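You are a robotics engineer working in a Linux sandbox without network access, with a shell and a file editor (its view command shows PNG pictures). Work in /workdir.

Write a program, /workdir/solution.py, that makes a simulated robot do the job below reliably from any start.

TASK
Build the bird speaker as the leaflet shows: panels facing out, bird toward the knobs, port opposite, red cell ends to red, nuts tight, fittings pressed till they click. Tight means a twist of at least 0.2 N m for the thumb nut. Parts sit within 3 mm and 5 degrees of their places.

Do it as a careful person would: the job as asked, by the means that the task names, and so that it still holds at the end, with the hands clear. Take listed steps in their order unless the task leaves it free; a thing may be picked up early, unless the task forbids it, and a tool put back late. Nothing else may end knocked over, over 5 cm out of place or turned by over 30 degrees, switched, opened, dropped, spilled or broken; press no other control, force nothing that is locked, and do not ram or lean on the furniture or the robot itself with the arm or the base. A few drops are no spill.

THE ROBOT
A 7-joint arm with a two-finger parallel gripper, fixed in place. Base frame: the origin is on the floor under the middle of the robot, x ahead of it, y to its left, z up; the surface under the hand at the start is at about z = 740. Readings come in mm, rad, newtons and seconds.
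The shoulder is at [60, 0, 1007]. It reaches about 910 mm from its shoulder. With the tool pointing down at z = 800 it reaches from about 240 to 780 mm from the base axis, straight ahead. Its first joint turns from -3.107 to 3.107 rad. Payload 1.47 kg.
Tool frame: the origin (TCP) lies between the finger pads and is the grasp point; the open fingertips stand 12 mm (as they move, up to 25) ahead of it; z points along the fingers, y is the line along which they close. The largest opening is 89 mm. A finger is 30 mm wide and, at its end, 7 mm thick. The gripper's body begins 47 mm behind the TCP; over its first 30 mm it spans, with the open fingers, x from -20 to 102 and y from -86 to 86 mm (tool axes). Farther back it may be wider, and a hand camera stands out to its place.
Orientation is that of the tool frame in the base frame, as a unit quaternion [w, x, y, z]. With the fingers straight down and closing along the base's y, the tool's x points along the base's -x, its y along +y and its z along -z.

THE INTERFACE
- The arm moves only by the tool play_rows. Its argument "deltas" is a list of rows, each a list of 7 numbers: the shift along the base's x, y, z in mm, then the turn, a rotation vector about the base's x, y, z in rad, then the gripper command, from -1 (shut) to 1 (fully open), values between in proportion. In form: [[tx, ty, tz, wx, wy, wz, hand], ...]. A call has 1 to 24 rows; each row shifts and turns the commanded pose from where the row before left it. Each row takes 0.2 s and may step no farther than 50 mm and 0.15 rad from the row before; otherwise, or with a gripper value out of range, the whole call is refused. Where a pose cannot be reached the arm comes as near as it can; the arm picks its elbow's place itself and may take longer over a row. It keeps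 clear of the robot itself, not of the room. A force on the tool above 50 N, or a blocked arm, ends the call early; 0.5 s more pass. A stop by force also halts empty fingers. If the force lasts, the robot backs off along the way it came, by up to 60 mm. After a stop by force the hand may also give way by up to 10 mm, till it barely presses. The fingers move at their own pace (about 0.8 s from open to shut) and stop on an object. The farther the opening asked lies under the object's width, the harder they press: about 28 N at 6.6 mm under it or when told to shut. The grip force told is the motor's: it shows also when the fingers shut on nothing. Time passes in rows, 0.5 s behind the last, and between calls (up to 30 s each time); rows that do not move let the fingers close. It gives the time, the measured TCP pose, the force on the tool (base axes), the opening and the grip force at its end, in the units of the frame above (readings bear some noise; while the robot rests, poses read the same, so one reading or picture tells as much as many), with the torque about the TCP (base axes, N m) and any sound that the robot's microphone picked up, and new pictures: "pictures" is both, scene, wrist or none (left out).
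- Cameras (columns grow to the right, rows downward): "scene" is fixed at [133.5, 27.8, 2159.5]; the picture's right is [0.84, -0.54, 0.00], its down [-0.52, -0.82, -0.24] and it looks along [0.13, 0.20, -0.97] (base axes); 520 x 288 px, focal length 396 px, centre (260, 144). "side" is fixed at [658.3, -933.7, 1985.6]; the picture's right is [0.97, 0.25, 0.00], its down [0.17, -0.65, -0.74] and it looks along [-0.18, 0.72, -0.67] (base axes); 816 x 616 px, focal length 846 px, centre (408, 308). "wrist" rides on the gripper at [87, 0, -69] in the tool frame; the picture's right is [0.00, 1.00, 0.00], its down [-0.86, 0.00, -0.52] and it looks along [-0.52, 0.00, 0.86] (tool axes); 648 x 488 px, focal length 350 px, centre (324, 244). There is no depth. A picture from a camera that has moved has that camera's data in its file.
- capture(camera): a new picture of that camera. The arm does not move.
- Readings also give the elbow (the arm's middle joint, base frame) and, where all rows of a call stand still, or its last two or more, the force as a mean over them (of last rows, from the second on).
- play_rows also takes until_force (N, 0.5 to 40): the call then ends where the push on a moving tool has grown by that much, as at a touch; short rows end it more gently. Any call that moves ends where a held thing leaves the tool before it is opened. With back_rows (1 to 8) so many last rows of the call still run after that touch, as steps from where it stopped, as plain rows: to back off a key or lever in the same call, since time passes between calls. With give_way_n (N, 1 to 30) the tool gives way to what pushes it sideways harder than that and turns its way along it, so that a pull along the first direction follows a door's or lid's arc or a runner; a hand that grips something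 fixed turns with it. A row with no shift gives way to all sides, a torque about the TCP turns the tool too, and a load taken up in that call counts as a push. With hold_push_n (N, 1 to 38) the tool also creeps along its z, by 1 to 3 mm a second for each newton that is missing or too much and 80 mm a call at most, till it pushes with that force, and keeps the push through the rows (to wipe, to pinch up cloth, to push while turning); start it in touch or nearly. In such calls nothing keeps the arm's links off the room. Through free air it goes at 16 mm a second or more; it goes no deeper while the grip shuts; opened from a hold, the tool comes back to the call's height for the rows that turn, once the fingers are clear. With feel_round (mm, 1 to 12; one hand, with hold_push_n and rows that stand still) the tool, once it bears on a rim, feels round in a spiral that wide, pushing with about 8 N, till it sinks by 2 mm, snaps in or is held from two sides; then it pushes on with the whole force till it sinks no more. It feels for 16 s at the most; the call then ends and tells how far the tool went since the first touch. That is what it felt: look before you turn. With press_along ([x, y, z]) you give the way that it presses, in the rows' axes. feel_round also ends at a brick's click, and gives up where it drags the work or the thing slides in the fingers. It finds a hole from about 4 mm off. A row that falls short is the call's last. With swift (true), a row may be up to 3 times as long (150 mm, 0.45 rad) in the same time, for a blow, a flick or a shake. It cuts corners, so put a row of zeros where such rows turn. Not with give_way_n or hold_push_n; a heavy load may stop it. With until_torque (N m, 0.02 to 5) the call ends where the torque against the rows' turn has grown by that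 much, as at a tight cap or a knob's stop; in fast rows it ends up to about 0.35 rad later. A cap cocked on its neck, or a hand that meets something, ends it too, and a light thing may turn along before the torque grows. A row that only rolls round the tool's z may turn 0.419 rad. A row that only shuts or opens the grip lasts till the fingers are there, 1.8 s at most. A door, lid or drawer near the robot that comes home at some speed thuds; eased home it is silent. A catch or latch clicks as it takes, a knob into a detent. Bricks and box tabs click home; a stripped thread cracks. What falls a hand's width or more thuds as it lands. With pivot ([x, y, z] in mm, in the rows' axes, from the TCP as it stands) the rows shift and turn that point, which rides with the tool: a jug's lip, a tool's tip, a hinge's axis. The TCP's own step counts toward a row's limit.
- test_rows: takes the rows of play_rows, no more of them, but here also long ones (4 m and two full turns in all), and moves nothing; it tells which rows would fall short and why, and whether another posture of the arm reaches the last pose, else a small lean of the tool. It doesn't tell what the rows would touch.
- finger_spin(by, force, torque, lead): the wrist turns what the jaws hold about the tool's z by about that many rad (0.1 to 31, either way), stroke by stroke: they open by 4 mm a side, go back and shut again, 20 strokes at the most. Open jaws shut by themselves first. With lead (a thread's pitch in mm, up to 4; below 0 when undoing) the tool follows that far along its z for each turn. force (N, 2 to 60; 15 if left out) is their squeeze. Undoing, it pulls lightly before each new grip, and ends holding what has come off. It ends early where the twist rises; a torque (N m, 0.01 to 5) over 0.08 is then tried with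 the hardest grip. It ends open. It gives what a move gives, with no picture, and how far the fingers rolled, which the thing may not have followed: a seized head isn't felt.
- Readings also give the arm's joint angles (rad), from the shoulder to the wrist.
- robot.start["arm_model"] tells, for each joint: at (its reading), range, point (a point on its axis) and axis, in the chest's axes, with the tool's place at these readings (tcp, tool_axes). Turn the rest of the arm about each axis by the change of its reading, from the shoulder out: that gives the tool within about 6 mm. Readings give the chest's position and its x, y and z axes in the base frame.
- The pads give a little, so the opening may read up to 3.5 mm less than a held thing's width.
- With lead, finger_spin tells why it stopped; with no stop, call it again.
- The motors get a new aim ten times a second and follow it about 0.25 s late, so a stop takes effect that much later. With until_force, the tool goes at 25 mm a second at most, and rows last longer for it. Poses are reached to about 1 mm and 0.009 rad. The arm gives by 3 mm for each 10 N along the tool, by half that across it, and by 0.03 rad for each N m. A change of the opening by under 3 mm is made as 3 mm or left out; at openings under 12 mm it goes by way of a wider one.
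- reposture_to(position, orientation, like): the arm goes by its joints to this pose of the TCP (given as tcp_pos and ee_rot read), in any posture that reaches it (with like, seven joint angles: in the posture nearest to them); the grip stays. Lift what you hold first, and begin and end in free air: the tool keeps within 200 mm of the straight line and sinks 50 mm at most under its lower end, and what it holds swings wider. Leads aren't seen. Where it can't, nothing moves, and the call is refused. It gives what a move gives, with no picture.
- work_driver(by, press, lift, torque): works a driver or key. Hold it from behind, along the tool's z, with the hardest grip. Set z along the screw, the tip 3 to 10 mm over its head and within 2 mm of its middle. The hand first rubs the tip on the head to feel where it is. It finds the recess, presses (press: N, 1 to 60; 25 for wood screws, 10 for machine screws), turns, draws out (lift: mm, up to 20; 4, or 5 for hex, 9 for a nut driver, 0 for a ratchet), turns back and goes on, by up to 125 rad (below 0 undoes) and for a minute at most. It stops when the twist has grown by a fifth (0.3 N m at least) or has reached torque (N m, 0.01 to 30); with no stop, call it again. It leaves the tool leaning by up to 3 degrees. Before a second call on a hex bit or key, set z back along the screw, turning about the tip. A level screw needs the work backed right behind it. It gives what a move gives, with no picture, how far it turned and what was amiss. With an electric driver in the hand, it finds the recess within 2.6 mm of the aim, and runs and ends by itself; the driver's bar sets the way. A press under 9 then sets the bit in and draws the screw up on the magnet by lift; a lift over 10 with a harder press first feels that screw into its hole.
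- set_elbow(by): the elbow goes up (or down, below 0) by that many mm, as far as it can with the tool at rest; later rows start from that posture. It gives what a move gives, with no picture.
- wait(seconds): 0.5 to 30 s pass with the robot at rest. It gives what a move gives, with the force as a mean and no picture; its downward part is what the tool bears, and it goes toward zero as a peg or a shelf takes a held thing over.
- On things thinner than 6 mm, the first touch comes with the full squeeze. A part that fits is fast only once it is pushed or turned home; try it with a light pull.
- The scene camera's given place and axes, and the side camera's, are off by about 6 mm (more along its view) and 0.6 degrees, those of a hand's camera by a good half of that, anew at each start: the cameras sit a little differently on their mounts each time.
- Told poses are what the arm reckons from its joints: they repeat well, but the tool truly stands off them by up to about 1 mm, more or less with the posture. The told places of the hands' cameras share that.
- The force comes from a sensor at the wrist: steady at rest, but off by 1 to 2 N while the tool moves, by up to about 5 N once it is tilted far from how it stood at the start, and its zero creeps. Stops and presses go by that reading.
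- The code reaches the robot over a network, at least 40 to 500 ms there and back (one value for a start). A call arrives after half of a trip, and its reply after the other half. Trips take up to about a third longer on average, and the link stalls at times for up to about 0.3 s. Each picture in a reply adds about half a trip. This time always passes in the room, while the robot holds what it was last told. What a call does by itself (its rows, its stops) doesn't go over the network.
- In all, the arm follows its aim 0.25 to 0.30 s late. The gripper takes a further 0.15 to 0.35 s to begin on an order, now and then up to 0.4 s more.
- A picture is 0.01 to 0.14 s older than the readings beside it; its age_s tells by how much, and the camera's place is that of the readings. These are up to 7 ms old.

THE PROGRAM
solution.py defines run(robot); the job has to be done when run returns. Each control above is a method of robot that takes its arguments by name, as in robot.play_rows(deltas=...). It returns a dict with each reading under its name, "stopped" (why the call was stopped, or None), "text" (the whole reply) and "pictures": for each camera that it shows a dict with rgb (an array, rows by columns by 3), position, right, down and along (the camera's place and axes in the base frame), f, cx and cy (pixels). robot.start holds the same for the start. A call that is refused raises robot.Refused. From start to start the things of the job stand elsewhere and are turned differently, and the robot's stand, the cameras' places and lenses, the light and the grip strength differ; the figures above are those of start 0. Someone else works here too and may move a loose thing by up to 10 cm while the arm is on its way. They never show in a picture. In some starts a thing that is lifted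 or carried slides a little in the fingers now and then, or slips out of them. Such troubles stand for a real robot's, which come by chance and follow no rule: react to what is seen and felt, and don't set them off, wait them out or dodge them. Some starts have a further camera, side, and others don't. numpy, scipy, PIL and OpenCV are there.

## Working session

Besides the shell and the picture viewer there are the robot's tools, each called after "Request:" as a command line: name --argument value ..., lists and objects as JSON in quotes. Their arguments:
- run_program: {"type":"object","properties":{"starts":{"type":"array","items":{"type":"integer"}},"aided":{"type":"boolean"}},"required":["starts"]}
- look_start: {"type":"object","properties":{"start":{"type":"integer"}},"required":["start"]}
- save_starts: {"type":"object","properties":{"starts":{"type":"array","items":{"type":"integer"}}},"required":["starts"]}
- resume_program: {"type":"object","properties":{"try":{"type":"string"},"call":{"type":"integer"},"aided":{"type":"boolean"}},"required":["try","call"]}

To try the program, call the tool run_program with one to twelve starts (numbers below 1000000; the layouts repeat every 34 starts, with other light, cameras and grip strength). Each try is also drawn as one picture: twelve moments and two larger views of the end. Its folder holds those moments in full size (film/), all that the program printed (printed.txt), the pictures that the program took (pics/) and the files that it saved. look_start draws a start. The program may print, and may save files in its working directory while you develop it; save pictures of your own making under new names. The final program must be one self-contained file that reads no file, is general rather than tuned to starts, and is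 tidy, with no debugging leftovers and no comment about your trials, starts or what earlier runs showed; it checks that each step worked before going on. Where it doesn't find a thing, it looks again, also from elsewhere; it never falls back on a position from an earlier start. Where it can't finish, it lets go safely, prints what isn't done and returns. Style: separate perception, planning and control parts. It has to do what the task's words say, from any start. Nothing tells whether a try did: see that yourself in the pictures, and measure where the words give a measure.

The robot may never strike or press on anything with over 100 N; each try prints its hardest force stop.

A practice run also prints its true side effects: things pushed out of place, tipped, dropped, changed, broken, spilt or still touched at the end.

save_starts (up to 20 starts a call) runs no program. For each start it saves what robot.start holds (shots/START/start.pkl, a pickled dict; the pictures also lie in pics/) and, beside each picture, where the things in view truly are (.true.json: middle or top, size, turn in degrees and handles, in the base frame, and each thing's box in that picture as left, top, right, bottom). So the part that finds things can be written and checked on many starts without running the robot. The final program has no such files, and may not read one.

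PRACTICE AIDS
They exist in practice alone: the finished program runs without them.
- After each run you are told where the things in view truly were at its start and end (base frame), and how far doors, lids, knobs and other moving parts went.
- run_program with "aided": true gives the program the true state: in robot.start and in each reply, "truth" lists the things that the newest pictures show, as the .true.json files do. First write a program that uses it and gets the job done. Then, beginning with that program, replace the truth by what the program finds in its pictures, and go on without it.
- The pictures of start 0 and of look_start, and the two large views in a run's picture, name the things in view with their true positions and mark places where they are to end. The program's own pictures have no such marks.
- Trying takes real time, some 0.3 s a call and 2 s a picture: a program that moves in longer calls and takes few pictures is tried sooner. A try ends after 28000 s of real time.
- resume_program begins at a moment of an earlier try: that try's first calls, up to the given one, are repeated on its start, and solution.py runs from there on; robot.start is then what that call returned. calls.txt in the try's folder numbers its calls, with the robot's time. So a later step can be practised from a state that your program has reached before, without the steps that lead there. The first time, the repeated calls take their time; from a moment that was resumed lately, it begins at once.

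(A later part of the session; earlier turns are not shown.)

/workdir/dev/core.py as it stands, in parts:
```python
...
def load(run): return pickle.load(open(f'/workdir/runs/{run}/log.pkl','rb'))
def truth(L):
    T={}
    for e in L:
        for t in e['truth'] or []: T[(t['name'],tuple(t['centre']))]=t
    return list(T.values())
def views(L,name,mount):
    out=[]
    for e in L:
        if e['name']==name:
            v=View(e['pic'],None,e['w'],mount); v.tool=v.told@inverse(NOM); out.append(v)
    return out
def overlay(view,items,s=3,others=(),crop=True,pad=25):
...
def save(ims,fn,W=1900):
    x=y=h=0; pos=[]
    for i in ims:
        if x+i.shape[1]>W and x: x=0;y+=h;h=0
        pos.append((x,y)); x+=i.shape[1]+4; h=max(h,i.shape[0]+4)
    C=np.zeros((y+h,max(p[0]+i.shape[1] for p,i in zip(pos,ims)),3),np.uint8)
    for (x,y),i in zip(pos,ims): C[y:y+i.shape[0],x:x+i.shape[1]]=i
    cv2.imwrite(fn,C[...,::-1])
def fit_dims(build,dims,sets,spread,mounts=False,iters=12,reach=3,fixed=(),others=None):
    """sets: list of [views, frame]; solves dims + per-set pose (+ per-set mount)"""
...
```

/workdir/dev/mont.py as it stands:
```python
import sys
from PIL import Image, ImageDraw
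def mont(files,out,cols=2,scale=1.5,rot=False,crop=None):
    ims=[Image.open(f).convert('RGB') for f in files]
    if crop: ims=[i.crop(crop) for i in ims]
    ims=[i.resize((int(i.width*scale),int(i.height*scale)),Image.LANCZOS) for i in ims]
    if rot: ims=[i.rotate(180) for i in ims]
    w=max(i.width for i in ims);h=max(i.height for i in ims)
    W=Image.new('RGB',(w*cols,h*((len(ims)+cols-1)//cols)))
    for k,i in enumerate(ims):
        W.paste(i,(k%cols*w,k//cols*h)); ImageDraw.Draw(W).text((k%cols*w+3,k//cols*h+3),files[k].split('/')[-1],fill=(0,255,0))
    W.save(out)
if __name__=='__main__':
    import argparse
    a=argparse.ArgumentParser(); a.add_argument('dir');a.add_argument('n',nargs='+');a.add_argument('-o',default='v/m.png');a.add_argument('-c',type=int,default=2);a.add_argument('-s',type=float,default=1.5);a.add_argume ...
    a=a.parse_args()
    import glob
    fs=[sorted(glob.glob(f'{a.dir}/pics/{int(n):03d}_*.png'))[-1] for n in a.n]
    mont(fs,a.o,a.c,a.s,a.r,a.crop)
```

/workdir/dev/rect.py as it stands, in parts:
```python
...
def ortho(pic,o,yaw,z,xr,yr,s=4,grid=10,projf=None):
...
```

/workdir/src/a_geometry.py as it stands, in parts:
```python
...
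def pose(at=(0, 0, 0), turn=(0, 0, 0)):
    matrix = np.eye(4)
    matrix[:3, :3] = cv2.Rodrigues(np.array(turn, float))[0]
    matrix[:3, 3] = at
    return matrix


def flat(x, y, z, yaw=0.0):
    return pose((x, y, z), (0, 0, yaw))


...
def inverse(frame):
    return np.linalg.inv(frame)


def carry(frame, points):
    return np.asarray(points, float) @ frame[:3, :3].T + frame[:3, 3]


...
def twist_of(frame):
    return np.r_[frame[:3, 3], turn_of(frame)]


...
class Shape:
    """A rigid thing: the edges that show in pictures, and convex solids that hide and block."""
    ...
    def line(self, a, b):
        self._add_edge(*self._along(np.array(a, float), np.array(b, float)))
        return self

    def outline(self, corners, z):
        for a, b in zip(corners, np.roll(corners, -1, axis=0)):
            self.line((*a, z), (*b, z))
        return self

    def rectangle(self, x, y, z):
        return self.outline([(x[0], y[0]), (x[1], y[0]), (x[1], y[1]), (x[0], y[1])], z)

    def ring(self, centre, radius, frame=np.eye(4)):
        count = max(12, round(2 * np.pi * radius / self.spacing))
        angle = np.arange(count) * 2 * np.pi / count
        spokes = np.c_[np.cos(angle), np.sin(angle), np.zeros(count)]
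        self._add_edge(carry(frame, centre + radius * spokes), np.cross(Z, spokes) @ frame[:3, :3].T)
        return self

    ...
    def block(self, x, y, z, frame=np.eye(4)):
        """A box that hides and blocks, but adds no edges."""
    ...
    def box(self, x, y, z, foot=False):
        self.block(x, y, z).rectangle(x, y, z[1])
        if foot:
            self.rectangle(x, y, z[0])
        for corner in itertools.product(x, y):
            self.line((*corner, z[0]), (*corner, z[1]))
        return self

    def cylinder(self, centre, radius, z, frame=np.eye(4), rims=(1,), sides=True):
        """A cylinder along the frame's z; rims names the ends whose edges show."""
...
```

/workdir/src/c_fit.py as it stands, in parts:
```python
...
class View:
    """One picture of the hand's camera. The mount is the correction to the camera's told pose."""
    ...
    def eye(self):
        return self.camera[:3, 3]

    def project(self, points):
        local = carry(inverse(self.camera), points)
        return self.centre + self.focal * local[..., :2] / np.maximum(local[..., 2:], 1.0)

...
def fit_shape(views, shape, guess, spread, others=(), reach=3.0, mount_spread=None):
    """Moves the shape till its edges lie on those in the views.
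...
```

View /workdir/v/m1.png

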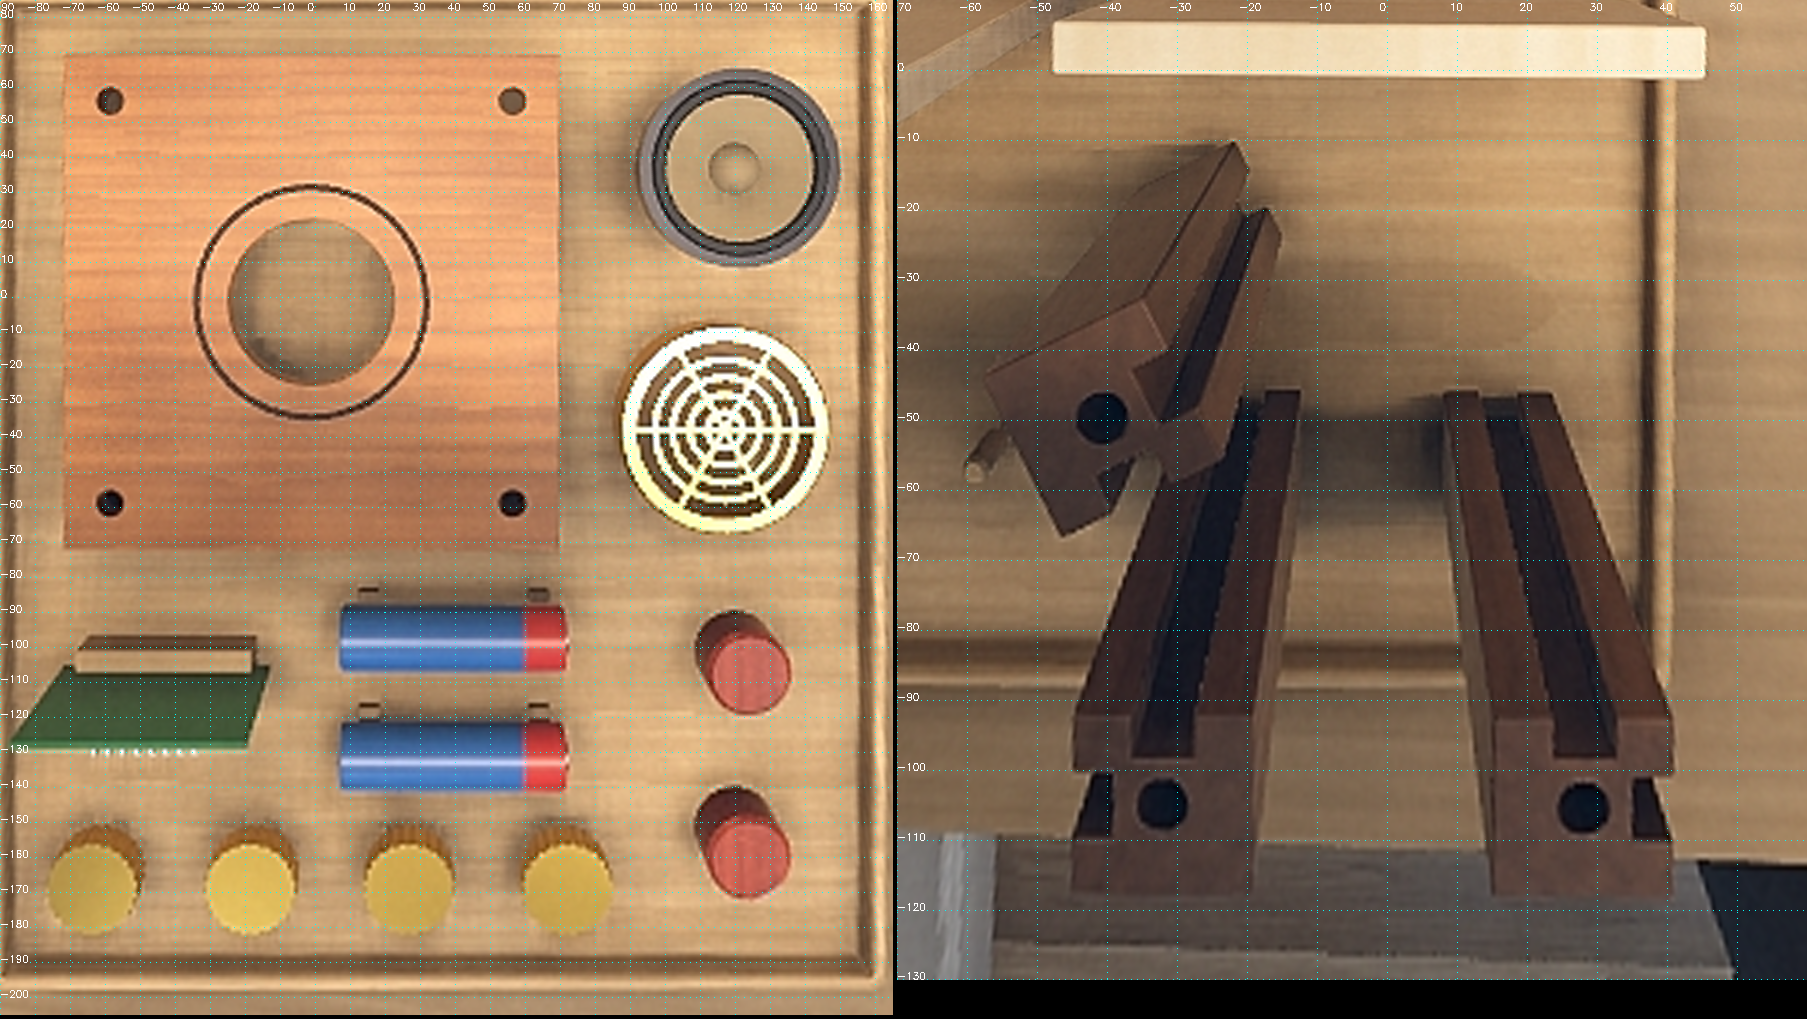

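```bash
cd /workdir; cat > dev/m_parts.py <<'E'
exec(open('/workdir/dev/core.py').read())
M=pickle.load(open('dev/mounts2.pkl','rb')); RUNS=('004_start0','004_start11','004_start15')
Ls=[load(r) for r in RUNS]; Ts=[truth(L) for L in Ls]
VF=[views(L,'fit',m[0]) for L,m in zip(Ls,M)]; VC=[views(L,'case',m[0]) for L,m in zip(Ls,M)]
def tf(k,name,z,i=0):
    t=[t for t in Ts[k] if t['name']==name][i]; return flat(*t['centre'][:2],z,np.radians(t['yaw']))
FL=[3,3,1.5,1e-5,1e-5,.03]; RD=[3,3,1.5,1e-5,1e-5,1e-5]
ims=[]; base=None
def do(name,build,d,frames,spread,V,show,fixed=(),s=4):
    print(name,end=': ')
    sets=[[V[k],f] for k,f in frames]
    for S in sets: S[1]=fit_shape(S[0],build(**d),S[1],spread,reach=4).frame
    d=fit_dims(build,d,sets,spread,fixed=fixed,reach=2,iters=8)
    if base: print('    ',[twist_of(inverse(base[k])@S[1]).round(2).tolist() for (k,_),S in zip(frames,sets)][:6])
    S=[S for (k,_),S in zip(frames,sets) if k==1][0]
    for i in show: ims.append(overlay(S[0][i],[(build(**d),S[1])],s))
    return sets
def board(h,t,r,p,pr,r1,r2):
    s=Shape(3).box((-h,h),(-h,h),(0,t),foot=True).ring((0,0,t),r).ring((0,0,t),r1).ring((0,0,t),r2)
    for a,b in itertools.product((-1,1),(-1,1)): s.ring((a*p,b*p,t),pr)
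    return s
S=do('board',board,dict(h=69,t=10,r=23,p=56,pr=3.6,r1=31.5,r2=33),[(k,tf(k,'top board',756)) for k in range(3)],FL,VF,[3],s=2)
base=[s[1].copy() for s in S]; print([b[2,3] for b in base])
for b in base: b[2,3]=740
AX=pose(turn=(0,np.pi/2,0))
def cell(r,x0,x1,xb):
    return Shape(2).cylinder((0,0),r,(x0,x1),AX,rims=(0,1)).ring((0,0,xb),r+.02,AX)
do('cell',cell,dict(r=9,x0=-32.5,x1=31.5,xb=20),[(k,base[k]@pose((40,y,15))) for k in range(3) for y in (-98,-132)],[3,3,1.5,1e-5,.03,.03],VF,[12,13],fixed=('x0',))
def card(h,t,z0,z1,hx,hy,h0,h1):
    return Shape(2).box((-h,h),(-t,t),(z0,z1),foot=True).box((-hx,hx),(hy,-t),(h0,h1)).block((-26,26),(-6,6),(0,9))
do('card',card,dict(h=30,t=.8,z0=7,z1=51,hx=15,hy=-11,h0=15,h1=38),[(k,base[k]@pose((-43,-107.5,6))) for k in range(3)],[3,3,1.5,.05,.02,.03],VF,[15,16,17],fixed=('z1',))
def cyl(r,h): return Shape(2).cylinder((0,0),r,(0,h),rims=(0,1))
do('knob',cyl,dict(r=12,h=17),[(k,base[k]@pose((123,y,6))) for k in range(3) for y in (-105,-155)],RD,VF,[9])
do('nut',cyl,dict(r=12.7,h=14),[(k,base[k]@pose((x,-167,6))) for k in range(3) for x in (-62,-17,28,72)],RD,VF,[12,14])
def grille(r,h,ri,r1): return Shape(2).cylinder((0,0),r,(0,h-1),rims=(0,1)).ring((0,0,h),ri).ring((0,0,h),r1)
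do('grille',grille,dict(r=30,h=13,ri=25,r1=28.8),[(k,base[k]@pose((117,-37,6))) for k in range(3)],RD,VF,[6,8])
def spk(r,z0,h,ri,rm,zm): return Shape(2).cylinder((0,0),r,(z0,h),rims=(0,1)).ring((0,0,h),ri).cylinder((0,0),rm,(0,zm),rims=(0,))
do('spk',spk,dict(r=26.5,z0=28,h=36,ri=20,rm=16,zm=12),[(k,base[k]@pose((115,37,6))) for k in range(3)],RD,VF,[6,8],fixed=('h',))
def tray(x0,x1,y0,y1,h,w): 
    s=Shape(5)
    s.rectangle((x0,x1),(y0,y1),h).rectangle((x0+w,x1-w),(y0+w,y1-w),h).rectangle((x0+w,x1-w),(y0+w,y1-w),6).rectangle((x0,x1),(y0,y1),0)
    for x,y in (((x0,x1),(y0,y0+w)),((x0,x1),(y1-w,y1)),((x0,x0+w),(y0,y1)),((x1-w,x1),(y0,y1))): s.block(x,y,(0,h))
    return s
do('ftray',tray,dict(x0=-90,x1=163,y0=-197,y1=85,h=14,w=5),[(k,base[k]) for k in range(3)],[1e-4]*6,VF,[1],s=1.5)
base=None
def panel(h,t,z): return Shape(3).box((-h,h),(-t,t),(0,z))
S=do('port',panel,dict(h=48.5,t=4,z=94),[(k,tf(k,'port panel',746)@pose((0,2,0))) for k in range(3)],[3,3,1e-4,.03,1e-5,.03],VC,[3],s=2)
base=[s[1].copy() for s in S]
for b in base: b[2,3]=740
do('ros',panel,dict(h=48.5,t=4,z=94),[(k,base[k]@pose((x,85,6))) for k in range(3) for x in (0,-120)],[3,3,1e-4,.03,1e-5,.03],VC,[12],s=2)
do('bird',panel,dict(h=48.5,t=4,z=94),[(k,base[k]@pose((-120,0,6),(.09,0,0))) for k in range(3)],[3,3,1,.03,1e-5,.03],VC,[],s=2,fixed=('z',))
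def post(h,g,d,r,z):
    s=Shape(2).ring((0,0,z),r); C=[(-h,-h),(h,-h),(h,-g),(d,-g),(d,g),(h,g),(h,h),(g,h),(g,d),(-g,d),(-g,h),(-h,h)]
    s.outline(C,z)
    for c in C: s.line((*c,0),(*c,z))
    for x,y in (((-h,d),(-h,d)),((d,h),(-h,-g)),((-h,-g),(d,h)),((g,h),(g,h))): s.block(x,y,(0,z))
    return s
do('post',post,dict(h=13,g=4.5,d=7,r=3.6,z=100),[(k,tf(k,'corner post',746,i)) for k in range(3) for i in (0,3,2)],[3,3,1e-4,1e-5,1e-5,.03],VC,[6],s=3)
do('ctray',tray,dict(x0=-188,x1=66,y0=-147,y1=125,h=14,w=5),[(k,base[k]) for k in range(3)],[1e-4]*6,VC,[1],s=1.5)
save(ims,'v/m1.png',2000)
E
time python3 dev/m_parts.py
```

```text
board: rms 0.333 support 0.47 {'h': 69.13, 't': 9.94, 'r': 23.14, 'p': 56.13, 'pr': 3.48, 'r1': 31.14, 'r2': 32.92}
[np.float64(755.8603735066183), np.float64(756.3808469894645), np.float64(755.8395279882021)]
cell: rms 0.367 support 0.43 {'r': 8.96, 'x0': -32.5, 'x1': 30.97, 'xb': 19.23}
     [[40.32, -97.75, 14.34, 0.0, -0.01, -0.0], [40.2, -131.88, 14.18, -0.0, 0.0, 0.0], [40.4, -97.65, 15.25, 0.0, -0.0, -0.0], [40.4, -131.72, 15.18, 0.0, -0.0, -0.0], [39.78, -97.89, 14.86, 0.0, 0.01, -0.01], [39.81, -132.0, 14.94, 0.0, 0.01, -0.01]]
card: rms 0.371 support 0.39 {'h': 29.87, 't': 0.76, 'z0': 7.69, 'z1': 51.0, 'hx': 14.31, 'hy': -10.82, 'h0': 15.0, 'h1': 37.21}
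     [[-43.34, -106.72, 5.21, 0.04, 0.0, -0.01], [-43.14, -106.85, 5.56, 0.04, 0.0, -0.0], [-43.31, -107.14, 5.91, 0.03, 0.01, 0.0]]
knob: rms 0.329 support 0.5 {'r': 11.89, 'h': 15.29}
     [[123.35, -105.43, 5.58, -0.0, 0.0, -0.0], [123.26, -157.7, 5.21, -0.0, 0.0, -0.0], [123.26, -105.15, 6.32, 0.0, -0.0, 0.0], [123.22, -157.29, 6.21, -0.0, -0.0, 0.0], [122.68, -105.45, 6.35, 0.0, -0.0, -0.0], [122.63, -157.5, 6.26, -0.0, -0.0, -0.0]]
nut: rms 0.359 support 0.4 {'r': 12.7, 'h': 13.43}
     [[-63.45, -167.31, 5.65, 0.0, 0.0, 0.0], [-18.28, -167.48, 5.61, -0.0, -0.0, 0.0], [26.82, -167.6, 5.58, -0.0, 0.0, -0.0], [72.02, -167.7, 5.56, -0.0, 0.0, 0.0], [-63.05, -167.22, 6.77, -0.0, -0.0, -0.0], [-17.99, -167.28, 6.72, -0.0, -0.0, -0.0]]
grille: rms 0.354 support 0.45 {'r': 29.75, 'h': 13.42, 'ri': 25.23, 'r1': 29.12}
     [[117.2, -37.16, 5.31, 0.0, 0.0, 0.0], [117.26, -37.07, 5.91, 0.0, 0.0, -0.0], [116.95, -37.33, 5.88, 0.0, -0.0, 0.0]]
spk: rms 0.345 support 0.47 {'r': 26.46, 'z0': 28.12, 'h': 36.0, 'ri': 19.53, 'rm': 16.39, 'zm': 12.0}
     [[115.24, 37.1, 5.9, 0.0, -0.0, 0.0], [115.16, 37.03, 6.24, -0.0, 0.0, -0.0], [115.19, 36.47, 5.91, -0.0, 0.0, 0.0]]
ftray: rms 0.46 support 0.19 {'x0': -90.77, 'x1': 163.65, 'y0': -196.3, 'y1': 85.59, 'h': 14.18, 'w': 5.09}
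     [[0.0, 0.0, -0.0, 0.0, -0.0, 0.0], [-0.0, 0.0, 0.0, 0.0, 0.0, 0.0], [-0.0, 0.0, 0.0, 0.0, 0.0, -0.0]]
port: rms 0.327 support 0.47 {'h': 48.14, 't': 3.92, 'z': 94.3}
ros: rms 0.314 support 0.48 {'h': 48.12, 't': 3.99, 'z': 94.36}
     [[0.02, 85.52, 6.0, 0.0, -0.0, -0.0], [-120.29, 85.56, 6.0, 0.0, -0.0, -0.0], [-0.25, 85.25, 6.0, 0.0, 0.0, 0.0], [-120.44, 84.83, 6.0, -0.0, 0.0, -0.0], [0.01, 85.03, 6.0, 0.0, -0.0, -0.0], [-119.7, 84.85, 6.0, -0.0, -0.0, -0.01]]
bird: rms 0.316 support 0.48 {'h': 48.33, 't': 3.93, 'z': 94.0}
     [[-120.28, 0.59, 6.98, 0.09, -0.0, 0.0], [-120.13, -0.0, 6.74, 0.09, -0.0, 0.0], [-120.03, 0.72, 6.49, 0.09, -0.0, 0.0]]
post: rms 0.338 support 0.44 {'h': 12.81, 'g': 4.5, 'd': 6.77, 'r': 3.41, 'z': 99.89}
     [[-150.18, -106.84, 5.78, 0.0, 0.0, -0.0], [30.08, -106.82, 5.78, 0.0, 0.0, -0.0], [-8.85, -49.81, 5.9, 0.0, -0.0, 2.6], [-150.13, -107.47, 6.28, -0.0, -0.0, -0.0], [30.2, -107.19, 6.28, -0.0, -0.0, -0.0], [-29.88, -107.32, 6.28, -0.0, 0.0, 1.57]]
ctray: rms 0.462 support 0.14 {'x0': -188.38, 'x1': 65.62, 'y0': -147.45, 'y1': 125.91, 'h': 13.22, 'w': 4.97}
     [[-0.0, -0.0, -0.0, -0.0, -0.0, -0.0], [-0.0, 0.0, -0.0, 0.0, -0.0, 0.0], [0.0, 0.0, -0.0, 0.0, -0.0, 0.0]]
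real	0m20.572s
user	0m25.801s
sys	0m0.677s
```

View /workdir/v/m1.png

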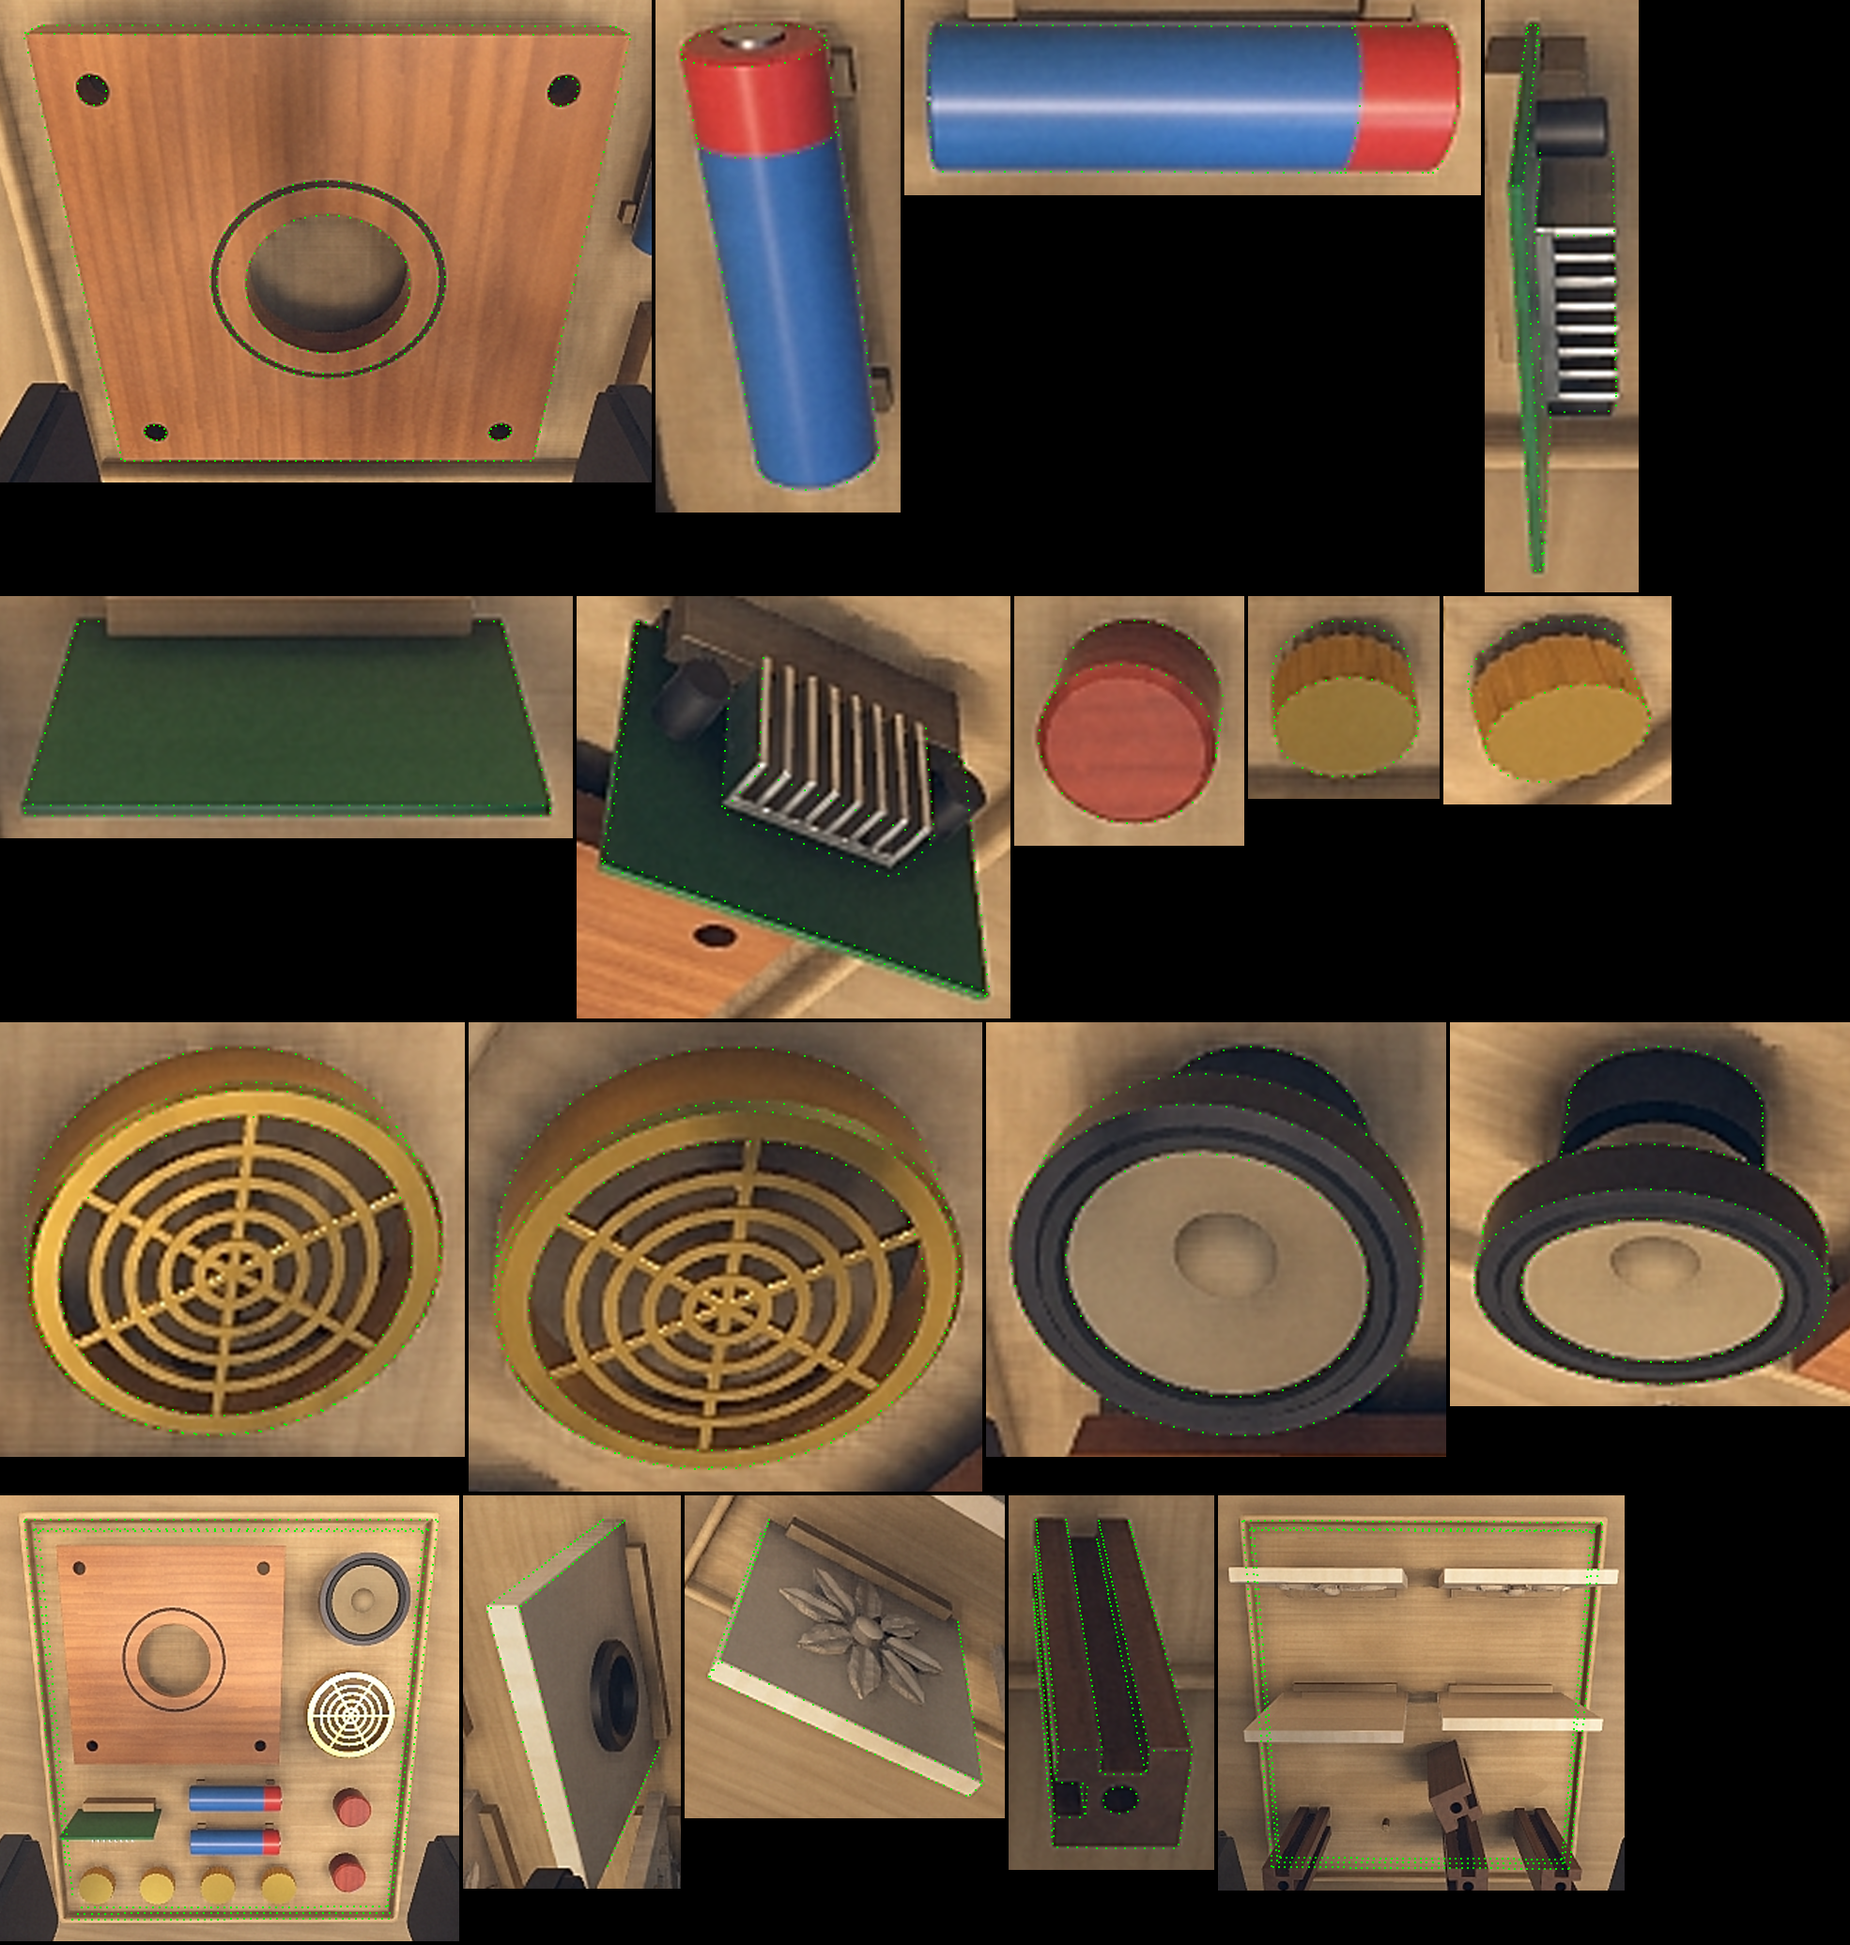

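```bash
cd /workdir; cat > /tmp/a.py <<'E'
exec(open('/workdir/dev/core.py').read())
def tip_z(w): return np.sqrt(55**2-(w/2-9)**2)-30
def grip(w):
    s=Shape(3); t=tip_z(w)
    def B(x,y,z): s.rectangle(x,y,z[0]).rectangle(x,y,z[1]); [s.line((*c,z[0]),(*c,z[1])) for c in itertools.product(x,y)]
    for k in (-1,1):
        B((-15.5,15.5),sorted((k*(w/2),k*(w/2+7))),(t-15,t))
        B((-16,16),sorted((k*(w/2),k*(w/2+13.5))),(t-40,t-15))
        B((-17,17),sorted((k*(w/2),k*(w/2+24))),(t-52,t-40))
        B((-17,17),sorted((k*(w/2),k*(w/2+42))),(t-75,t-52))
    B((-22,22),(-52,52),(-77,-47)); B((-29,29),(-52,52),(-105,-77)); B((-38,38),(-52,52),(-150,-105)); B((-52,-25),(-18,18),(-130,-85)); B((70,106),(-15,15),(-100,-58))
    return s
L=load('003_start1'); ims=[]
for e in L:
    if e['name']=='g' and e['pic']['f']>400:
        v=View(e['pic'],None,0,np.eye(4)); T=np.eye(4); T[:3,:3]=e['R']; T[:3,3]=e['p']
        im=cv2.resize(v.rgb,None,fx=2.5,fy=2.5,interpolation=cv2.INTER_CUBIC)
        uv=(v.project(carry(T,grip(e['w']).points))+.5)*2.5
        for u,w in uv: im[int(w):int(w)+2,int(u):int(u)+2]=(0,255,0)
        ims.append(im[550:1050,700:1420])
M=pickle.load(open('dev/mounts2.pkl','rb'))
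sys.path.insert(0,'dev'); import rect
L=load('004_start11'); V=views(L,'over',M[1][0]); pl=M[1][1]
a=rect.ortho({'rgb':V[0].rgb},pl[:3,3],np.radians(-45),740,(-260,260),(-200,330),1.8,20,projf=V[0].project)
save([ims[0],ims[2],ims[4],a],'v/m1.png',1700)
E
python3 /tmp/a.py; python3 dev/mont.py runs/004_start11 $(ls runs/004_start11/pics | grep wrist.png | sed -n 2,4p | cut -c1-3) -c 3 -s 1 -o v/m2.png
```

```text
Traceback (most recent call last):
  File "/tmp/a.py", line 18, in <module>
    uv=(v.project(carry(T,grip(e['w']).points))+.5)*2.5
                               ~^^^^^
KeyError: 'w'
```

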